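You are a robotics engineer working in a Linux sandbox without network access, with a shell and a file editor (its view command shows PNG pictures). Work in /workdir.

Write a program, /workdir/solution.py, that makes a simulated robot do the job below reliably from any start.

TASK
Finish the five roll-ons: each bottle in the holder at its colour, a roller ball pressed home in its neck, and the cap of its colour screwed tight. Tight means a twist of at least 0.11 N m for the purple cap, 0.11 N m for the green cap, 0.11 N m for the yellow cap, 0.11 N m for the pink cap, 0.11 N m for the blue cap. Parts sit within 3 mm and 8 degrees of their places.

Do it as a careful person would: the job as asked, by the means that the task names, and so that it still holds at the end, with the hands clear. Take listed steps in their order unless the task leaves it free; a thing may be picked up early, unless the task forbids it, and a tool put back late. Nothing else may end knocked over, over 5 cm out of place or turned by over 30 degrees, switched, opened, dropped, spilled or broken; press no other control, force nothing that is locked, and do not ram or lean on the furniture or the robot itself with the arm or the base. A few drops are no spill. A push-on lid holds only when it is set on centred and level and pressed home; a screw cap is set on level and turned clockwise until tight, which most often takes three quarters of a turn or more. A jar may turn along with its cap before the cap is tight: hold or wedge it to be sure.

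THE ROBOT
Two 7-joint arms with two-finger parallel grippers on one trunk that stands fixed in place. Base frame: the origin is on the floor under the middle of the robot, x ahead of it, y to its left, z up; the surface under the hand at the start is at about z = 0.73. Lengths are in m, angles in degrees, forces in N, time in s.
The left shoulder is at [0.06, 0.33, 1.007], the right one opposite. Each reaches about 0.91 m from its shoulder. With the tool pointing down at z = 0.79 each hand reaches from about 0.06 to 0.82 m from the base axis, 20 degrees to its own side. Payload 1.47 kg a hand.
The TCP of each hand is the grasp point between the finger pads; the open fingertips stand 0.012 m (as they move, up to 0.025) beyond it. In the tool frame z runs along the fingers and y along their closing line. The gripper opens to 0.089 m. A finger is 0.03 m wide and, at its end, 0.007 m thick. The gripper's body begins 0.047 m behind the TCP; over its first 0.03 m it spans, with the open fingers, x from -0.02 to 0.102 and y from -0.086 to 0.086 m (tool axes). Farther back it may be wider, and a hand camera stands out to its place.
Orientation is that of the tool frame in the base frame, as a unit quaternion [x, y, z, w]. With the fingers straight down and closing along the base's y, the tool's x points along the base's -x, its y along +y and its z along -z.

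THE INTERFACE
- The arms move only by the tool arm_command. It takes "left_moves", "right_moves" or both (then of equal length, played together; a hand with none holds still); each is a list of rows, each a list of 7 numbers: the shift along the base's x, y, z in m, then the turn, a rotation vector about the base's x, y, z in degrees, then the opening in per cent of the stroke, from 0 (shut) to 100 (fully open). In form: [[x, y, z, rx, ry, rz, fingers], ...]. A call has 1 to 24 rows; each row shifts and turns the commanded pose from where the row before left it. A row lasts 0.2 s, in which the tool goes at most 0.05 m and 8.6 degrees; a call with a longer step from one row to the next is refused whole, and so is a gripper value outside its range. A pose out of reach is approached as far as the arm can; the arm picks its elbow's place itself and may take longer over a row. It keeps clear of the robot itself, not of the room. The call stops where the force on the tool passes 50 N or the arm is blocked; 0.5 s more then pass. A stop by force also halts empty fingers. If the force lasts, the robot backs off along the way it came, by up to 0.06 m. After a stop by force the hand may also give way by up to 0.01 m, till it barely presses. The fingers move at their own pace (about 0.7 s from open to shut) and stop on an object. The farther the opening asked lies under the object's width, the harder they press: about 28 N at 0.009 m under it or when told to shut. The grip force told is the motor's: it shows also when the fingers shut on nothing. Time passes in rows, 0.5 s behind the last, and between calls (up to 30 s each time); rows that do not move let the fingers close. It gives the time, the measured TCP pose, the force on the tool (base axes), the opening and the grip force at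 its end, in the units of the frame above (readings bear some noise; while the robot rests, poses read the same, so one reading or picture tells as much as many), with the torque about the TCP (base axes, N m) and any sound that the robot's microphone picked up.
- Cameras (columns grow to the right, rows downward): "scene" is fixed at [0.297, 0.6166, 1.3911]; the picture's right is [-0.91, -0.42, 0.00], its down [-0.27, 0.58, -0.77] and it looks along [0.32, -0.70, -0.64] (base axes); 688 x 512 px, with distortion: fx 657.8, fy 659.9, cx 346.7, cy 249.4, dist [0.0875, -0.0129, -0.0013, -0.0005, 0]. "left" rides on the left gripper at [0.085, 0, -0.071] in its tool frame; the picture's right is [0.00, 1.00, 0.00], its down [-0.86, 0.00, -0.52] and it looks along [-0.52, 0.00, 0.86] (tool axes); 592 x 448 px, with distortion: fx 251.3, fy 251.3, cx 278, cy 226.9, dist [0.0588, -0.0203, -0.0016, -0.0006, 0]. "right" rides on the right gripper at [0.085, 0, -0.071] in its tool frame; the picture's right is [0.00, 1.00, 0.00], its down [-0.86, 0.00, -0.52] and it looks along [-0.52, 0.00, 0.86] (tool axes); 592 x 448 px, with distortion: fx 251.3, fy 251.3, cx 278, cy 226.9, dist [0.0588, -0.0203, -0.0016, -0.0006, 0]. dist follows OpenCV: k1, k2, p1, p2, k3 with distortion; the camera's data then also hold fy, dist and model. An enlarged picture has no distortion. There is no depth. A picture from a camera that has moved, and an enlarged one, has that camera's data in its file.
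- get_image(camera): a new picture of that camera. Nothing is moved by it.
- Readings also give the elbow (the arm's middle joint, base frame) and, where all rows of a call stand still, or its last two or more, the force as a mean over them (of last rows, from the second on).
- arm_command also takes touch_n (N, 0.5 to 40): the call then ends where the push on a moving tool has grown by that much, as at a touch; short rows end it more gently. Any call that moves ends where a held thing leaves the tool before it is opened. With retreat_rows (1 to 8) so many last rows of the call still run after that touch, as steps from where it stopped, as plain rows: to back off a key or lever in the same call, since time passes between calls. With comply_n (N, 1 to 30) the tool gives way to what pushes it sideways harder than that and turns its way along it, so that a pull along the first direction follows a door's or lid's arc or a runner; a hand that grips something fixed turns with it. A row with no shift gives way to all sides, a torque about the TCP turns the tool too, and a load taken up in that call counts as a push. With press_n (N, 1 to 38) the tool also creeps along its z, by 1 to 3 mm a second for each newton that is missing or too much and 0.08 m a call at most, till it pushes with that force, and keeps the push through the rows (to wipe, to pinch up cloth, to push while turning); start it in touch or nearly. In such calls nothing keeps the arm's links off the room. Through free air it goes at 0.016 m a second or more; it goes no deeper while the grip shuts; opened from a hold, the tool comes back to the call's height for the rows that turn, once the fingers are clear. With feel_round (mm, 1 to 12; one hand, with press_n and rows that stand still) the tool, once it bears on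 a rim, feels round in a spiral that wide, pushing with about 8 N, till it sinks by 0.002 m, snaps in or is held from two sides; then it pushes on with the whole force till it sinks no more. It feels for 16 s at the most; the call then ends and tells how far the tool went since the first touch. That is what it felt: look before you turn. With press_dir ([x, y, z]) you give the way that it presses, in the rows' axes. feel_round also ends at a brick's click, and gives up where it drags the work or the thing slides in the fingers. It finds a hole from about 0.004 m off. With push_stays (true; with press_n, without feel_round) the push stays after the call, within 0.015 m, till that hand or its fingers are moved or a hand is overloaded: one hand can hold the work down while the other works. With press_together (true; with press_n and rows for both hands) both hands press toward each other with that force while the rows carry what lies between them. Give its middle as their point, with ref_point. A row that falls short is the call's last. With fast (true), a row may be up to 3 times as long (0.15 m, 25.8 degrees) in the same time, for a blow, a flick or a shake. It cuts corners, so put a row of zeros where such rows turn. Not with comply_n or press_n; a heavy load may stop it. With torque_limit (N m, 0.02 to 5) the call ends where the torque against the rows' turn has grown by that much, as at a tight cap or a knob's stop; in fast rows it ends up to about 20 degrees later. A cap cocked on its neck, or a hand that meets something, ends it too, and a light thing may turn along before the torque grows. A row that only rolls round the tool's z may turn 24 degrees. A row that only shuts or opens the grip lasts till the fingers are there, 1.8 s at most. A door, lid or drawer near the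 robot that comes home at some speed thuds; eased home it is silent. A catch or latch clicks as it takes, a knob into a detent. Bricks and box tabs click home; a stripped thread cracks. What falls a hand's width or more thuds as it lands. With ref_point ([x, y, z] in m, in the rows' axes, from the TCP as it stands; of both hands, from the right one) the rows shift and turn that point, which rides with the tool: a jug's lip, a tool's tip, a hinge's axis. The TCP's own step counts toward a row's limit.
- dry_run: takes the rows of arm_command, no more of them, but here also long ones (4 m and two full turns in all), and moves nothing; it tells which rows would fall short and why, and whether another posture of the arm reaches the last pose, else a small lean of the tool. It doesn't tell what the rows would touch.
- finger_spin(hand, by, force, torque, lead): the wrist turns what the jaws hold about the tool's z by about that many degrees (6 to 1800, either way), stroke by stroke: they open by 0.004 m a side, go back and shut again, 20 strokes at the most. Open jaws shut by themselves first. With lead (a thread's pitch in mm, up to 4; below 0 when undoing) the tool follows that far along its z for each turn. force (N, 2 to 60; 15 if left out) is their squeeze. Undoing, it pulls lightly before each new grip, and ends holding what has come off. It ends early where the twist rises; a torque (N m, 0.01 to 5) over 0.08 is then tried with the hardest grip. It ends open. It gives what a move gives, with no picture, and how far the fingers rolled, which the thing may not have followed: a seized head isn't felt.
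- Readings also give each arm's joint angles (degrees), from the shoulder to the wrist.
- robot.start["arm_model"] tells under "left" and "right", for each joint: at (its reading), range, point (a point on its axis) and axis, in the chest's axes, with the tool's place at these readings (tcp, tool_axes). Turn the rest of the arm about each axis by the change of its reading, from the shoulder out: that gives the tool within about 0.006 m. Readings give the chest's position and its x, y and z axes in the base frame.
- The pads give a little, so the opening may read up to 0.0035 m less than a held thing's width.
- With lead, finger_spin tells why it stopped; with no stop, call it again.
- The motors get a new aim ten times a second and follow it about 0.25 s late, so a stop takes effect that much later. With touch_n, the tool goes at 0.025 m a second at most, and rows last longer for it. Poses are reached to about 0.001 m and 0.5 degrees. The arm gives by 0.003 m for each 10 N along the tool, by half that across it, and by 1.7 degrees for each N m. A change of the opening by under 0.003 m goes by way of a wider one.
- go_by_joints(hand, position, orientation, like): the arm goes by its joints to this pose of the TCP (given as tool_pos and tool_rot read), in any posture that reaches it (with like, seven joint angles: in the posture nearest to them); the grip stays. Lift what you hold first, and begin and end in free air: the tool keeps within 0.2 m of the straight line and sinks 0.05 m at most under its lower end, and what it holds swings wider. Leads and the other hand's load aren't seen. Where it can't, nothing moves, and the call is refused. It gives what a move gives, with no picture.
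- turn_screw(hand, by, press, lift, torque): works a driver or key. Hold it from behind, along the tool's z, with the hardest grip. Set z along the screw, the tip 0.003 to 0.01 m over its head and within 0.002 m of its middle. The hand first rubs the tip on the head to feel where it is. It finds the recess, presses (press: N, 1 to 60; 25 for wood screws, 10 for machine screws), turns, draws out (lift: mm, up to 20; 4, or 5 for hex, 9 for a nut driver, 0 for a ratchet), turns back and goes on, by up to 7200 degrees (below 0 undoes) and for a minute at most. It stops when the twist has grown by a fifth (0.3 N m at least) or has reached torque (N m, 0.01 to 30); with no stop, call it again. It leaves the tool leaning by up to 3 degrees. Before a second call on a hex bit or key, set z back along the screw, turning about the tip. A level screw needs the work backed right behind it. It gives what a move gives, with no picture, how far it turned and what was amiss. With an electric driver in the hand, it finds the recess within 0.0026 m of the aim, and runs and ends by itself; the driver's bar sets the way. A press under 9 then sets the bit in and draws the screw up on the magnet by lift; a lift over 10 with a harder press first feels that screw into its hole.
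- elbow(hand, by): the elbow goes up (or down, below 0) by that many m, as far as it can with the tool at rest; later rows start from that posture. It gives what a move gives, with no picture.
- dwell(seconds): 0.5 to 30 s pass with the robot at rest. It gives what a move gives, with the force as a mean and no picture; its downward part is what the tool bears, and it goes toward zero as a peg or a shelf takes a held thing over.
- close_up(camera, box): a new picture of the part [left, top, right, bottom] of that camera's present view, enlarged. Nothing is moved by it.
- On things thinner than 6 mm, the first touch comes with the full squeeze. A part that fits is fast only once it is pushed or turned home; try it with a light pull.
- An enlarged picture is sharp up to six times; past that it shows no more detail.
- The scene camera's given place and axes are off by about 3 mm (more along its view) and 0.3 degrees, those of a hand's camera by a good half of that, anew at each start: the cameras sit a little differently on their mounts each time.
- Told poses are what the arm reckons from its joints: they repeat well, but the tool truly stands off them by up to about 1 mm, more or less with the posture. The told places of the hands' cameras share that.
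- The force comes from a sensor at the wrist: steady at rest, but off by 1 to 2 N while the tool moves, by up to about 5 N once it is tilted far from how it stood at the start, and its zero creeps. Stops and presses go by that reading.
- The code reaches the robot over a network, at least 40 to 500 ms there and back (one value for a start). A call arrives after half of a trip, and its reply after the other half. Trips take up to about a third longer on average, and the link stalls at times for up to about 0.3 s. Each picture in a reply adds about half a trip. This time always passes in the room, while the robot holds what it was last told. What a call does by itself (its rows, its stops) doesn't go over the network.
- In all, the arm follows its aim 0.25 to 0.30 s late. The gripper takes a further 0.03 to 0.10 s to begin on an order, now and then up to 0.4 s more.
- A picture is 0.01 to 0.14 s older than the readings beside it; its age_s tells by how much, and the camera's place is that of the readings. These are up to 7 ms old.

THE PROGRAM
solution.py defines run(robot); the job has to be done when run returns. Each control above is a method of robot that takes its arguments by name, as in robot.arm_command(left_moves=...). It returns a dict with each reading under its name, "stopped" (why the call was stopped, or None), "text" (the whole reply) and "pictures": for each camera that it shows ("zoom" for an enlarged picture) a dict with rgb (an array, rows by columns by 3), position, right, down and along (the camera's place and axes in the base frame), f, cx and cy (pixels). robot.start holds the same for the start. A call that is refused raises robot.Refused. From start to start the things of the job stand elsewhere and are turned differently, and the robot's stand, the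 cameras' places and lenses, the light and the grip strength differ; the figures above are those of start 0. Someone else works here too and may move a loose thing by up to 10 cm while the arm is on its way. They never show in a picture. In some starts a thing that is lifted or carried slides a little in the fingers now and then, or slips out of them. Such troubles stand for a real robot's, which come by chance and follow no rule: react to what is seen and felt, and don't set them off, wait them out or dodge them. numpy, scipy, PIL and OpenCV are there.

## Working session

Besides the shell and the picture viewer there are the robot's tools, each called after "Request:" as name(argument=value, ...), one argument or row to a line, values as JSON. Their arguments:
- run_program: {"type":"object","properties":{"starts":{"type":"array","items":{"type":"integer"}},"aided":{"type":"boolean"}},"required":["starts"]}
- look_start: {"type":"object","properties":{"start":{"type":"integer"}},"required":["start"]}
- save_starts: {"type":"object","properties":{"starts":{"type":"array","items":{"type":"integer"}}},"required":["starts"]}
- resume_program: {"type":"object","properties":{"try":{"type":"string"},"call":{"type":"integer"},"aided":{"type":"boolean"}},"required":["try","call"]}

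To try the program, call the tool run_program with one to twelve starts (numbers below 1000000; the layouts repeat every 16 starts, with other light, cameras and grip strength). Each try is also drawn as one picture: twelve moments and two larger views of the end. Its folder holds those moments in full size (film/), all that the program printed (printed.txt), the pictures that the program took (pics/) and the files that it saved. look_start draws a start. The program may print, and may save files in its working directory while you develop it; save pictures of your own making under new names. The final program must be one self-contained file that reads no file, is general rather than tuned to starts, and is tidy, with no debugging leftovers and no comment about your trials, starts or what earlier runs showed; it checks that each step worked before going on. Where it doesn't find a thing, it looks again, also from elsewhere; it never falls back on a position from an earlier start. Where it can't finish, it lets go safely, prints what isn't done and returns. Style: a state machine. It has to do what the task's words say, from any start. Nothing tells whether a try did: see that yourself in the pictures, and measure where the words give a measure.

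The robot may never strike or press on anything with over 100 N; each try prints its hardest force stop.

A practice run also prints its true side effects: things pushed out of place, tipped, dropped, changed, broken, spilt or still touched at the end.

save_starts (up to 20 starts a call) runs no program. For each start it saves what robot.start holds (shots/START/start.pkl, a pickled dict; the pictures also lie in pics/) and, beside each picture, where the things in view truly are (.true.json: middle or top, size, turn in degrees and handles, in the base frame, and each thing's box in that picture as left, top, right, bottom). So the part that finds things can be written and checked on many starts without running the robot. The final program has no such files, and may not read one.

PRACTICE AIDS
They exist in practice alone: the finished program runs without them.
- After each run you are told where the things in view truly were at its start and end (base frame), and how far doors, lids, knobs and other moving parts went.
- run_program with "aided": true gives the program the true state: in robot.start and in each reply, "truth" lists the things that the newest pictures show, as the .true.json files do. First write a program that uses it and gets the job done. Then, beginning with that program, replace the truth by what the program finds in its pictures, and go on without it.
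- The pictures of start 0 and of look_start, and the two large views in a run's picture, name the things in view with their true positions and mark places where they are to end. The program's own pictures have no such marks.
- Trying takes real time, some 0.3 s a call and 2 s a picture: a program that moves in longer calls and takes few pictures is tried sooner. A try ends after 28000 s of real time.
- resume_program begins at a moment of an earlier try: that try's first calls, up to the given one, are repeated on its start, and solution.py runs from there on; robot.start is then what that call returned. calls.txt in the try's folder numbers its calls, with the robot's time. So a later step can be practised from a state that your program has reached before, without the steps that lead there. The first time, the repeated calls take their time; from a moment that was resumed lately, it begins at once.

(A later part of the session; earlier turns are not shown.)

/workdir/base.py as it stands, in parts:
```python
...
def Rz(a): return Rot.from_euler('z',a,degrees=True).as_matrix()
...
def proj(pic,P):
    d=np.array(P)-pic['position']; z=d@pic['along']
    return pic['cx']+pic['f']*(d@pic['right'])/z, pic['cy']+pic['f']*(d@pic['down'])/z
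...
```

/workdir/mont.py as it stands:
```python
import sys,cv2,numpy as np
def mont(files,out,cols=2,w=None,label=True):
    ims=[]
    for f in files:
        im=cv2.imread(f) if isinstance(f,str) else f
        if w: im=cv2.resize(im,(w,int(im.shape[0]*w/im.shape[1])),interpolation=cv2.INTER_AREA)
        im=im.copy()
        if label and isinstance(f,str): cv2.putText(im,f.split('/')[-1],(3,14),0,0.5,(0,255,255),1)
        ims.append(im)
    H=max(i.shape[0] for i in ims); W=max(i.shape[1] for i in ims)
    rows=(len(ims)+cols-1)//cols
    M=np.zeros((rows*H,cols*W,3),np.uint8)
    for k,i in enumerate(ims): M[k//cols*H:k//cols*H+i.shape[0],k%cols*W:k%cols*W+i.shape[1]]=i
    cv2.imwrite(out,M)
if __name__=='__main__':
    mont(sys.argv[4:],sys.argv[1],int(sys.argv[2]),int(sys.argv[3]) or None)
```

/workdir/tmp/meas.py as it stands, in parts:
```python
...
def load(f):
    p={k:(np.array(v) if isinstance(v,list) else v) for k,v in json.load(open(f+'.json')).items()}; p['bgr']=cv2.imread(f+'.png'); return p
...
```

View /workdir/tmp/a.png

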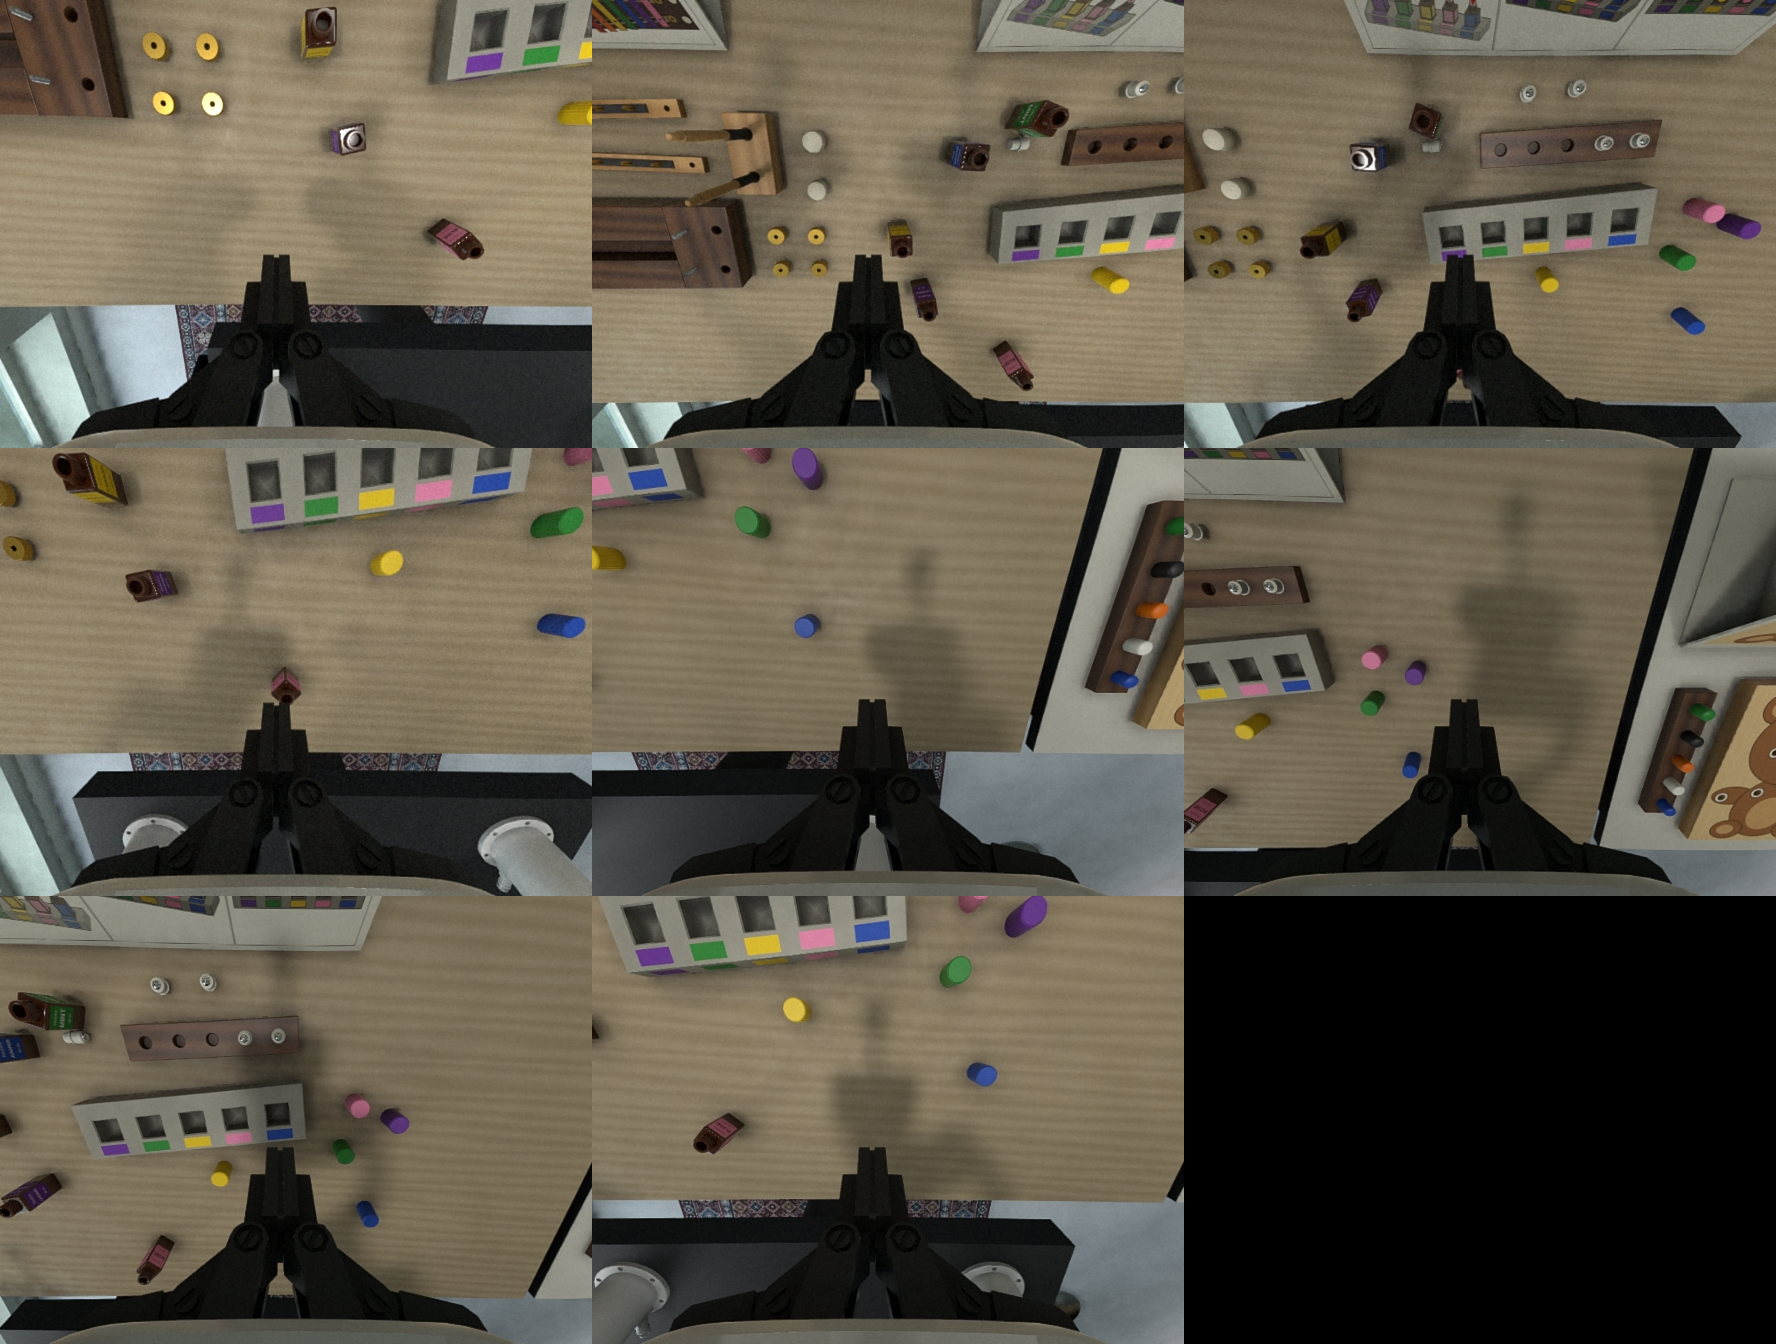

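View /workdir/tmp/b.png

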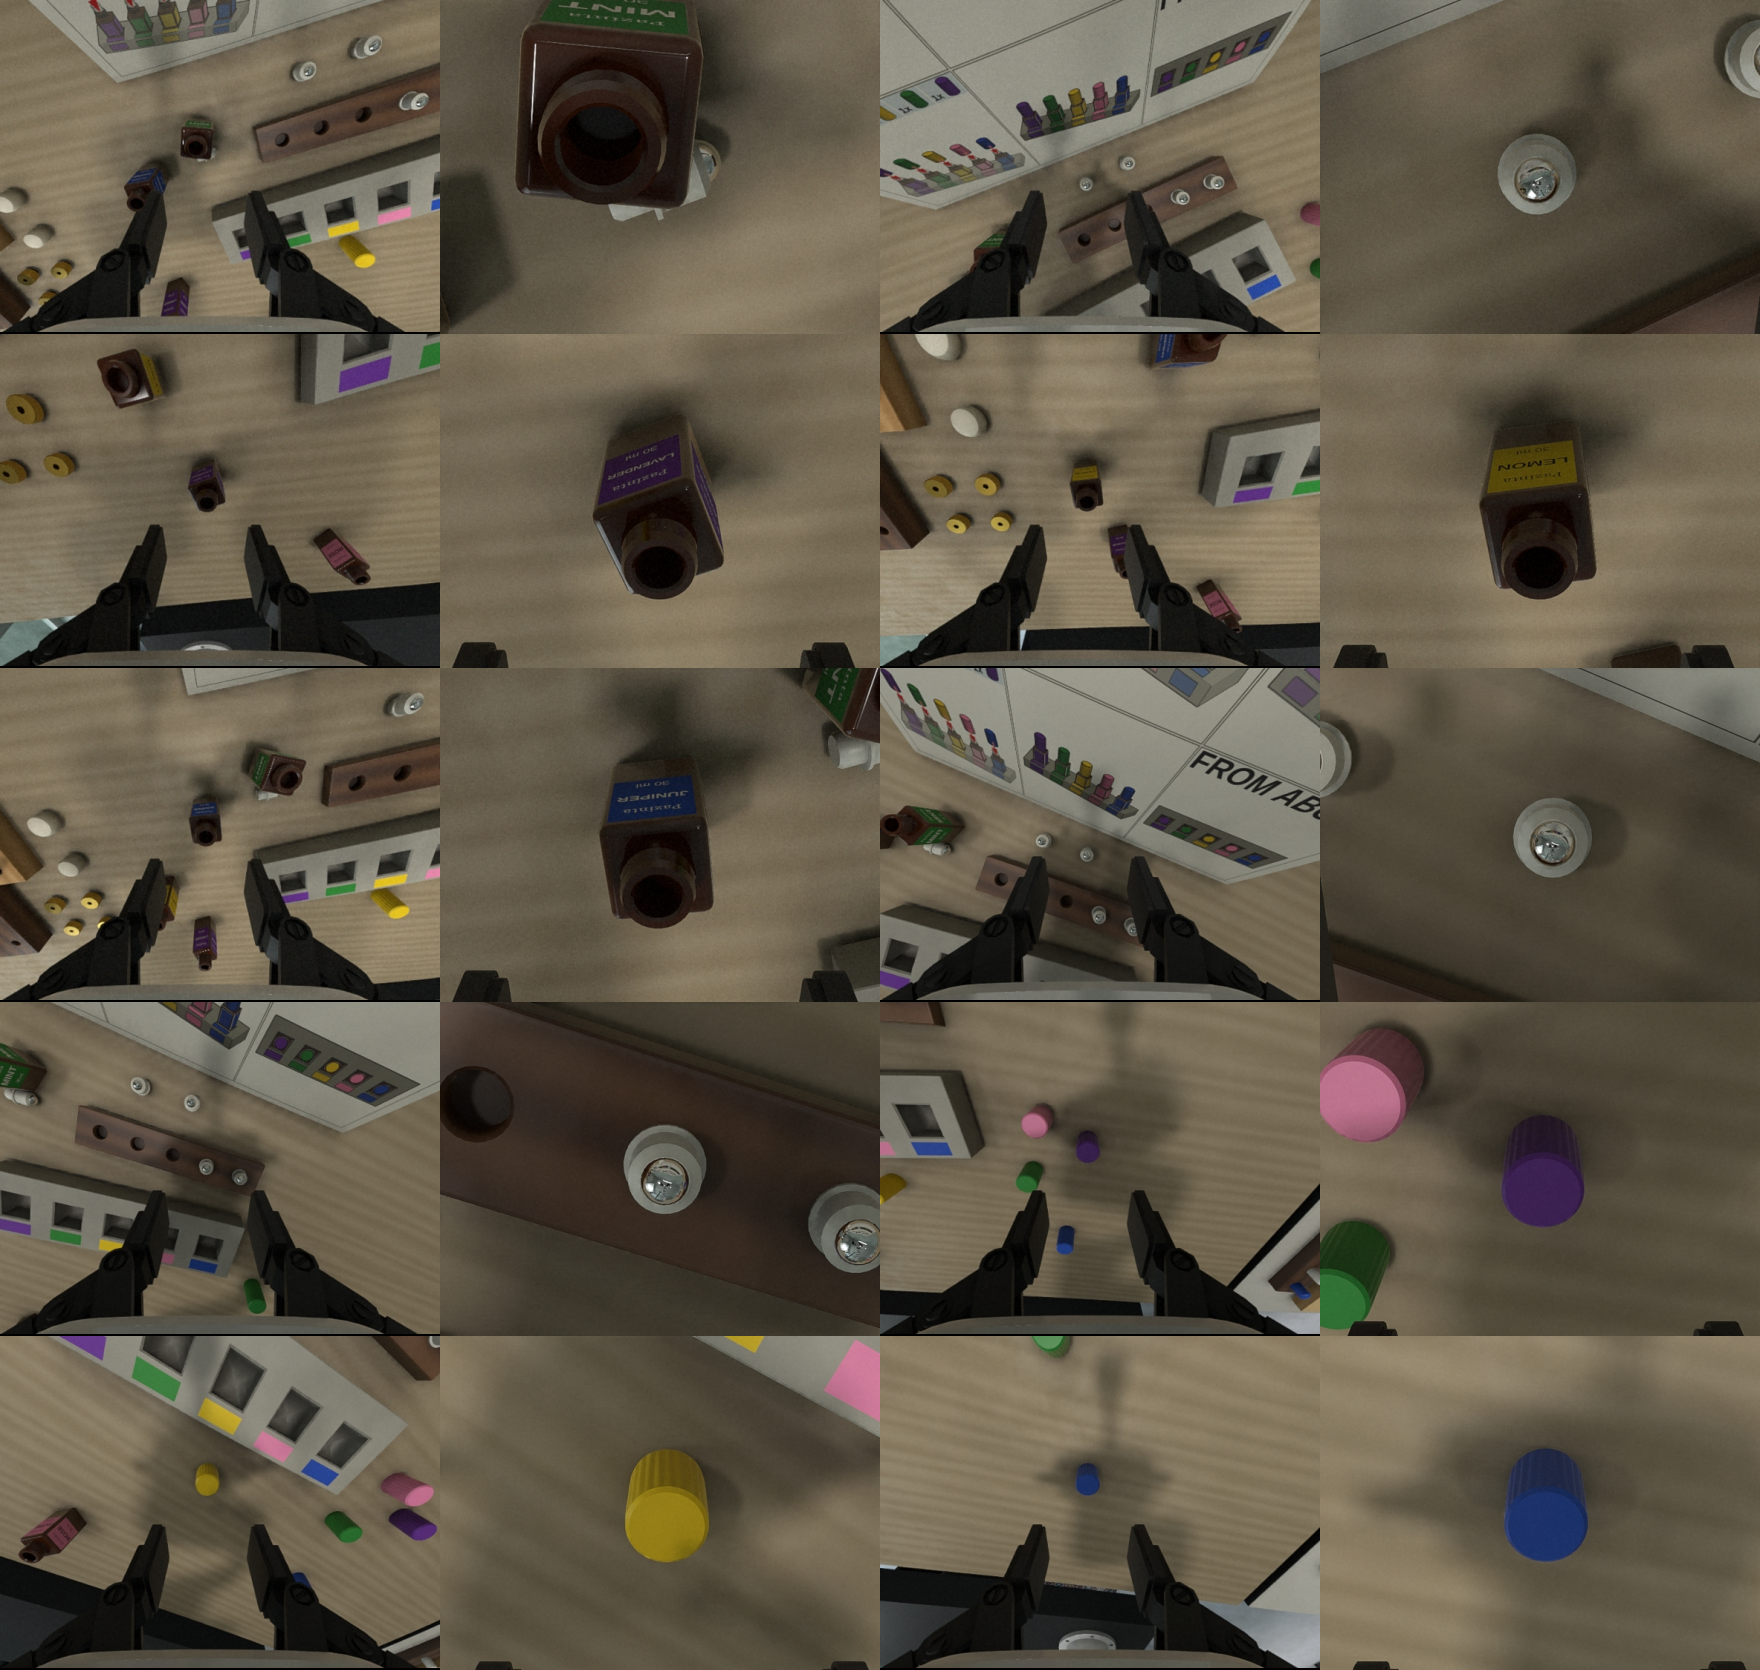

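```bash
cd /workdir && python3 - <<'E'
import pickle,numpy as np
from mont import mont
ims=[]
for s in (1,4,6,10,11):
    L=pickle.load(open(f'runs/008_start{s}/log.pkl','rb'))
    S=[e for e in L if e['tag']=='survey']
    for k in (1,2,6): ims.append(np.ascontiguousarray(S[k]['pic']['rgb'][:,:,::-1]))
mont(ims,'tmp/a.png',3,560)
import json,glob
for s in range(16):
    T={}
    for c in ('scene','left','right'):
        for t in json.load(open(f'shots/{s}/pics/000_{c}.true.json'))['things']:
            T[(t['name'],tuple(t['centre']))]=t
    T=list(T.values())
    H=[t for t in T if 'holder' in t['name']][0]
    f=lambda k:' '.join('%.2f,%.2f%s'%(t['centre'][0],t['centre'][1],'L' if t['tilt']>20 else ('r' if k=='ball' and t['centre'][2]>0.747 else '')) for t in T if k in t['name'] and 'holder' not in t['name'])
    print(s,'H',H['centre'][:2],H['yaw'],'|B',f('bottle'),'|R',f('ball'),'|C',f(' cap'), [t['name'] for t in T if not any(k in t['name'] for k in ('bottle','ball',' cap'))])
E
```

```text
0 H [0.626, 0.008] -84.0 |B 0.51,0.26 0.76,0.15 0.61,0.30 0.38,0.10 0.72,0.22 |R 0.73,0.15L 0.79,0.03 0.80,-0.03 0.74,-0.07r 0.74,-0.11r |C 0.62,-0.27 0.58,-0.20 0.54,-0.02 0.65,-0.22 0.46,-0.26 []
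1 H [0.549, 0.063] -92.0 |B 0.49,0.37 0.68,0.23 0.80,0.30 0.47,0.29 0.62,0.27 |R 0.73,0.18L 0.74,0.12 0.72,0.00 0.62,-0.02 0.73,-0.05 |C 0.68,-0.22 0.66,-0.11 0.55,-0.17 0.60,-0.14 0.38,-0.19 []
2 H [0.52, -0.069] -86.0 |B 0.52,0.14 0.59,0.19 0.55,0.28 0.39,0.00 0.59,0.12 |R 0.65,0.13 0.67,-0.02r 0.61,-0.02 0.67,-0.10r 0.74,-0.16 |C 0.56,-0.26 0.62,-0.20 0.37,-0.24 0.64,-0.36 0.56,-0.33 []
3 H [0.504, -0.046] -86.0 |B 0.50,0.31 0.67,0.15 0.63,0.29 0.34,0.08 0.57,0.17 |R 0.58,0.05 0.61,0.13 0.67,-0.06r 0.72,-0.06 0.74,-0.12 |C 0.60,-0.28 0.68,-0.21 0.53,-0.27 0.73,-0.19 0.59,-0.33 []
4 H [0.457, -0.01] 121.0 |B 0.61,0.19 0.68,0.15 0.60,0.29 0.50,0.21 0.62,0.09 |R 0.72,0.08 0.73,0.00 0.72,-0.05 0.73,-0.13 0.63,-0.22 |C 0.68,-0.28 0.58,-0.26 0.42,-0.25 0.73,-0.25 0.51,-0.25 []
5 H [0.496, -0.004] -90.0 |B 0.49,0.32 0.61,0.28 0.68,0.33 0.48,0.21 0.69,0.19 |R 0.63,0.13 0.58,0.12 0.67,-0.01r 0.59,-0.17 0.65,-0.25 |C 0.62,-0.29 0.53,-0.21 0.33,-0.11 0.59,-0.23 0.41,-0.29 []
6 H [0.563, 0.023] 60.0 |B 0.54,0.31 0.78,0.22 0.68,0.35 0.63,0.28 0.68,0.25 |R 0.83,0.01 0.71,-0.09 0.70,0.04 0.72,-0.05 0.84,-0.09 |C 0.76,-0.33 0.65,-0.23 0.63,-0.16 0.73,-0.27 0.53,-0.21 []
7 H [0.528, 0.018] -85.0 |B 0.65,0.36 0.66,0.25 0.78,0.27 0.50,0.23 0.59,0.24 |R 0.72,0.12 0.66,0.00r 0.74,0.04 0.73,-0.06 0.73,-0.17 |C 0.58,-0.20 0.64,-0.22 0.53,-0.23 0.65,-0.28 0.45,-0.23 []
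8 H [0.579, 0.025] -91.0 |B 0.56,0.36 0.70,0.23 0.77,0.28 0.56,0.22 0.72,0.18 |R 0.65,0.23 0.65,-0.09 0.68,0.04 0.78,-0.05 0.76,-0.11 |C 0.74,-0.28 0.65,-0.25 0.50,-0.20 0.73,-0.19 0.59,-0.27 []
9 H [0.472, 0.004] -57.0 |B 0.54,0.36 0.57,0.20 0.68,0.15 0.48,0.20 0.56,0.28 |R 0.62,0.13 0.67,-0.00r 0.72,-0.01 0.72,-0.07 0.71,-0.12 |C 0.59,-0.35 0.61,-0.22 0.53,-0.21 0.66,-0.23 0.66,-0.32 []
10 H [0.459, -0.019] -4.0 |B 0.65,0.20 0.69,0.15 0.82,0.21 0.45,0.12 0.52,0.17 |R 0.67,0.11L 0.74,0.06 0.68,-0.06r 0.54,-0.12 0.57,-0.30 |C 0.55,-0.20 0.48,-0.14 0.39,-0.25 0.67,-0.27 0.54,-0.24 []
11 H [0.445, 0.124] 89.0 |B 0.56,0.34 0.69,0.35 0.59,0.49 0.37,0.37 0.50,0.43 |R 0.66,0.30 0.57,0.20r 0.57,0.15r 0.58,0.11r 0.59,0.01L |C 0.52,-0.10 0.68,0.00 0.60,-0.02 0.62,-0.07 0.38,-0.10 []
12 H [0.568, -0.007] -90.0 |B 0.49,0.36 0.62,0.26 0.64,0.33 0.47,0.29 0.54,0.26 |R 0.71,0.18 0.67,0.03r 0.73,0.05 0.73,-0.12 0.74,-0.07 |C 0.54,-0.37 0.60,-0.20 0.41,-0.21 0.70,-0.25 0.61,-0.25 []
13 H [0.534, 0.083] -99.0 |B 0.47,0.39 0.69,0.29 0.56,0.41 0.42,0.24 0.53,0.30 |R 0.75,0.17 0.74,0.14 0.72,0.09 0.69,-0.05 0.63,-0.07 |C 0.64,-0.24 0.59,-0.12 0.48,-0.12 0.73,-0.14 0.68,-0.11 []
14 H [0.543, 0.029] 108.0 |B 0.56,0.35 0.61,0.29 0.69,0.27 0.47,0.30 0.49,0.22 |R 0.67,0.12r 0.67,0.08r 0.75,0.08 0.71,0.04 0.74,-0.02 |C 0.72,-0.28 0.66,-0.18 0.42,-0.18 0.74,-0.13 0.58,-0.24 []
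15 H [0.61, -0.034] -88.0 |B 0.73,0.20 0.78,0.28 0.62,0.25 0.44,0.14 0.62,0.17 |R 0.74,0.14 0.76,0.09 0.79,0.04 0.71,-0.07r 0.71,-0.11r |C 0.67,-0.31 0.70,-0.21 0.49,-0.15 0.78,-0.16 0.48,-0.32 []
```

View /workdir/tmp/a.png

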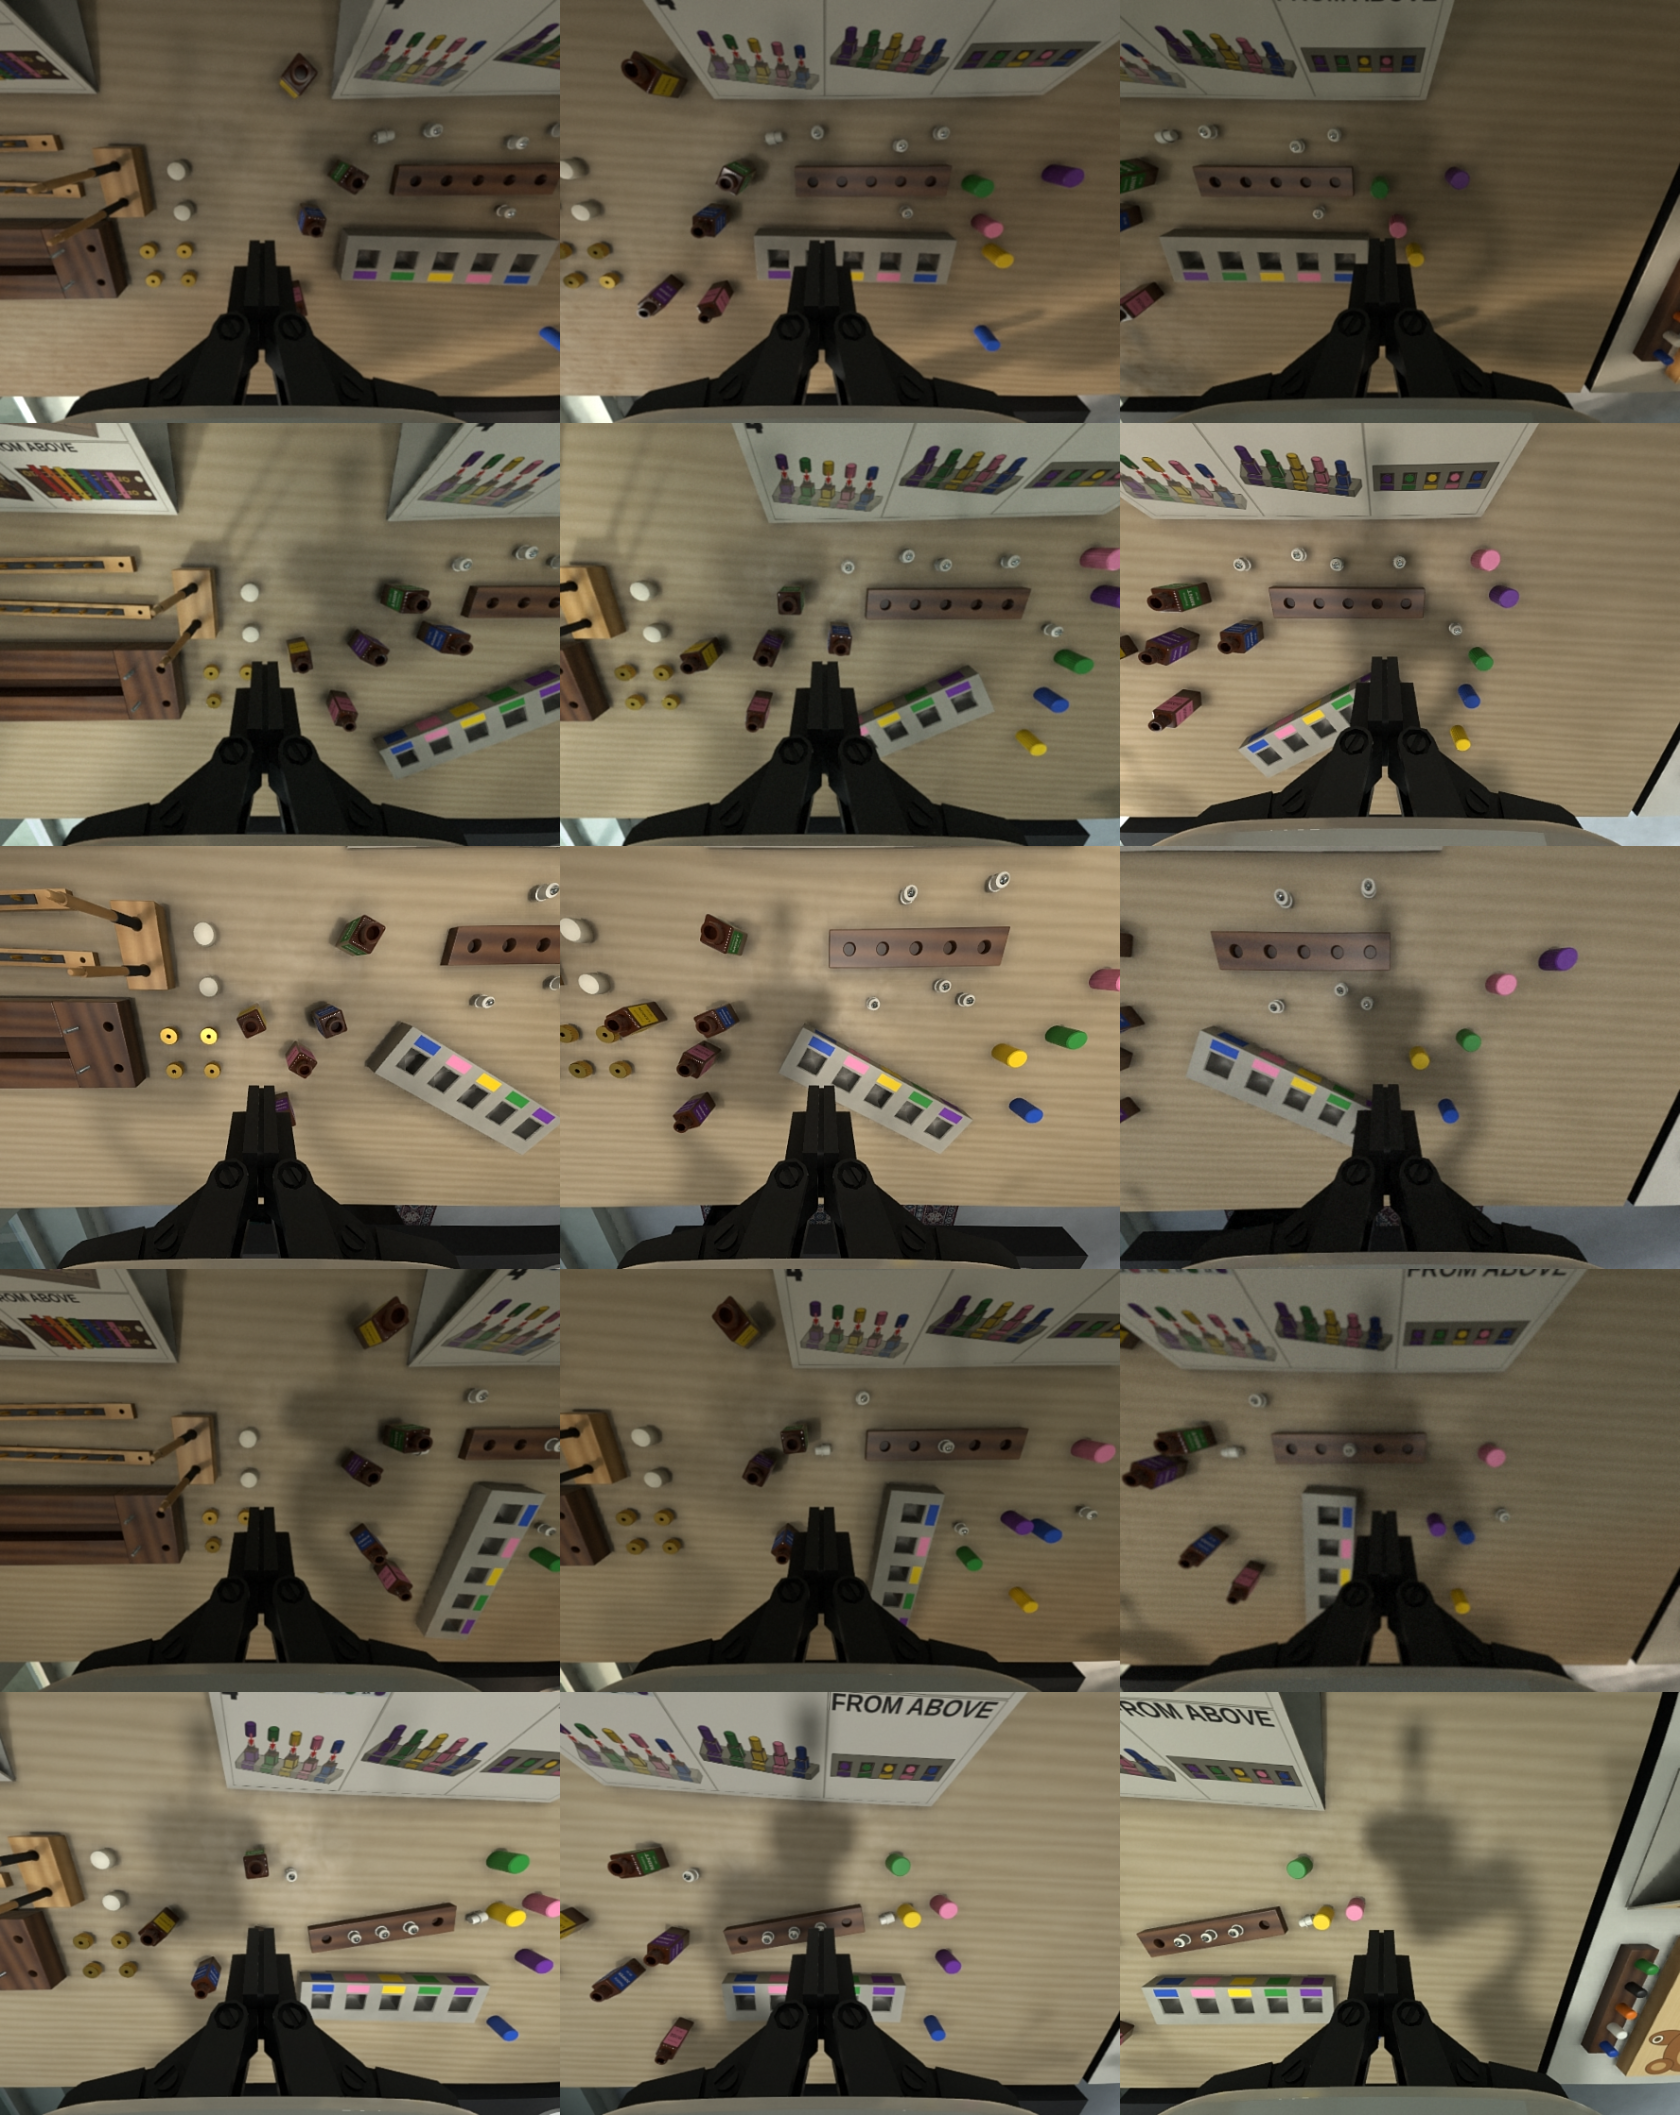

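```bash
mkdir -p /workdir/dev && cd /workdir && cat > tmp/colstat.py <<'E'
import pickle,numpy as np,cv2,sys
sys.path.insert(0,'.'); sys.path.insert(0,'tmp')
from meas import proj
from base import Rz
import matplotlib
E
python3 -c "import matplotlib; print(matplotlib.__version__)"; python3 -c "import sklearn" ; python3 -c "import torch"; python3 --version; python3 - <<'E'
import pickle
L=pickle.load(open('/workdir/runs/008_start10/log.pkl','rb'))
print([(t['name'],t['centre']) for t in L[2]['truth']])
E
ls /workdir/runs/008_start10 /workdir/runs/008_start10/pics | head -30; cat /workdir/runs/008_start10/pics/003*.json; tail -5 /workdir/runs/008_start10/calls.txt
```

```text
Python 3.13.15
[('bottle holder', [0.459, -0.019, 0.746]), ('purple bottle', [0.648, 0.199, 0.766]), ('green bottle', [0.691, 0.148, 0.766]), ('yellow bottle', [0.818, 0.206, 0.766]), ('pink bottle', [0.452, 0.118, 0.766]), ('blue bottle', [0.521, 0.17, 0.766]), ('roller ball', [0.669, 0.109, 0.738]), ('purple cap', [0.553, -0.197, 0.747]), ('roller ball', [0.741, 0.057, 0.743]), ('green cap', [0.482, -0.139, 0.747]), ('roller ball', [0.677, -0.063, 0.75]), ('yellow cap', [0.392, -0.254, 0.747]), ('roller ball', [0.538, -0.117, 0.743]), ('pink cap', [0.668, -0.267, 0.747]), ('roller ball', [0.568, -0.304, 0.743]), ('blue cap', [0.538, -0.244, 0.747])]
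/workdir/runs/008_start10:
calls.txt
film
film.png
log.pkl
pics
printed.txt
solution.py

/workdir/runs/008_start10/pics:
000_left.json
000_left.png
000_right.json
000_right.png
000_scene.json
000_scene.png
005_zoom.json
005_zoom.png
007_left.json
007_left.png
009_left.json
009_left.png
012_left.json
012_left.png
014_left.json
014_left.png
017_zoom.json
017_zoom.png
019_zoom.json
019_zoom.png
67 83.0 s close_up
68 84.6 s arm_command
69 84.7 s get_image
70 84.9 s close_up
71 87.2 s arm_commandTraceback (most recent call last):
  File "<string>", line 1, in <module>
    import matplotlib; print(matplotlib.__version__)
    ^^^^^^^^^^^^^^^^^
ModuleNotFoundError: No module named 'matplotlib'
Traceback (most recent call last):
  File "<string>", line 1, in <module>
    import sklearn
ModuleNotFoundError: No module named 'sklearn'
Traceback (most recent call last):
  File "<string>", line 1, in <module>
    import torch
ModuleNotFoundError: No module named 'torch'
cat: '/workdir/runs/008_start10/pics/003*.json': No such file or directory
```

```bash
cd /workdir && cat > tmp/colstat.py <<'E'
import pickle,numpy as np,cv2,sys
sys.path.insert(0,'.'); sys.path.insert(0,'tmp')
from meas import proj
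from base import Rz
from mont import mont
COL=['purple','green','yellow','pink','blue']
BG={'purple':(200,0,130),'green':(0,170,0),'yellow':(0,220,230),'pink':(200,150,255),'blue':(255,80,0),'glass':(0,40,120),'white':(255,255,255),'holder':(200,200,0),'table':(110,130,150)}
def samp(pic,P):
    u,v=proj(pic,P); u=np.round(u).astype(int); v=np.round(v).astype(int); H,W=pic['rgb'].shape[:2]
    ok=(u>2)&(v>2)&(u<W-2)&(v<H-2)
    if 'dist' in pic: ok&=~((v>235)&(abs(u-278)<50+np.maximum(0,v-330)*2))
    return pic['s'][v[ok],u[ok]]
rng=np.random.default_rng(0); out=[];out2=[]
for s in (0,1,4,6,10,11):
  L=pickle.load(open(f'runs/008_start{s}/log.pkl','rb'))
  for h in ('left','right'):
    S=[e for e in L if e['hand']==h and e['tag']=='survey']; D={k:[] for k in BG}
    for e in S:
        pic=e['pic']; pic['s']=cv2.GaussianBlur(pic['rgb'].astype('f4'),(0,0),0.8)
        D['table'].append(samp(pic,np.c_[rng.uniform(0.3,0.76,400),rng.uniform(-0.4,0.35,400),np.full(400,.73)]))
        for t in e['truth']:
            c=np.array(t['centre']); n=t['name'].split()
            if n[1]=='cap': D[n[0]].append(samp(pic,c+rng.uniform(-1,1,(40,3))*[.005,.005,.012]))
            elif n[1]=='bottle': D['glass'].append(samp(pic,c+rng.uniform(-1,1,(60,3))*[.008,.008,.022]-[0,0,.006]))
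            elif n[1]=='ball': D['white'].append(samp(pic,c+rng.uniform(-1,1,(40,3))*[.003,.003,.003]))
            else:
                R=Rz(t['yaw'])
                D['holder'].append(samp(pic,c+(rng.uniform(-1,1,(100,3))*[.14,.004,0]+[0,.028,.016])@R.T))
                for k,col in enumerate(COL): D[col].append(samp(pic,c+(rng.uniform(-1,1,(10,3))*[.012,.003,0]+[(k-2)*.058,-.028,.016])@R.T))
    D={k:np.concatenate(v) for k,v in D.items()}; ref=np.median(D['table'],0)
    im=np.full((400,400,3),40,'u1'); im2=im.copy()
    for g in np.arange(-2,2.1,.5):
        for I in (im,im2): I[int(np.clip(200+g*100,0,399)),:]=70; I[:,int(np.clip(200+g*100,0,399))]=70
    for k,v in D.items():
        l=np.log((v+3)/(ref+3)); a=l[:,0]-l[:,1]; b=l[:,2]-l[:,1]; y=l.mean(1)
        for A,B,Y in zip(a,b,y):
            cv2.circle(im,(int(200+A*100),int(200-B*100)),1,BG[k],-1)
            if k in('white','holder','table'): cv2.circle(im2,(int(200+A*400),int(300-B*400)),1,BG[k],-1)
    cv2.putText(im,f'{s} {h} {ref.round()}',(5,15),0,.5,(255,255,255)); out.append(im); out2.append(im2)
mont(out,'tmp/a.png',4); mont(out2,'tmp/b.png',4,300)
E
python3 tmp/colstat.py
```

```text
(no output)
```

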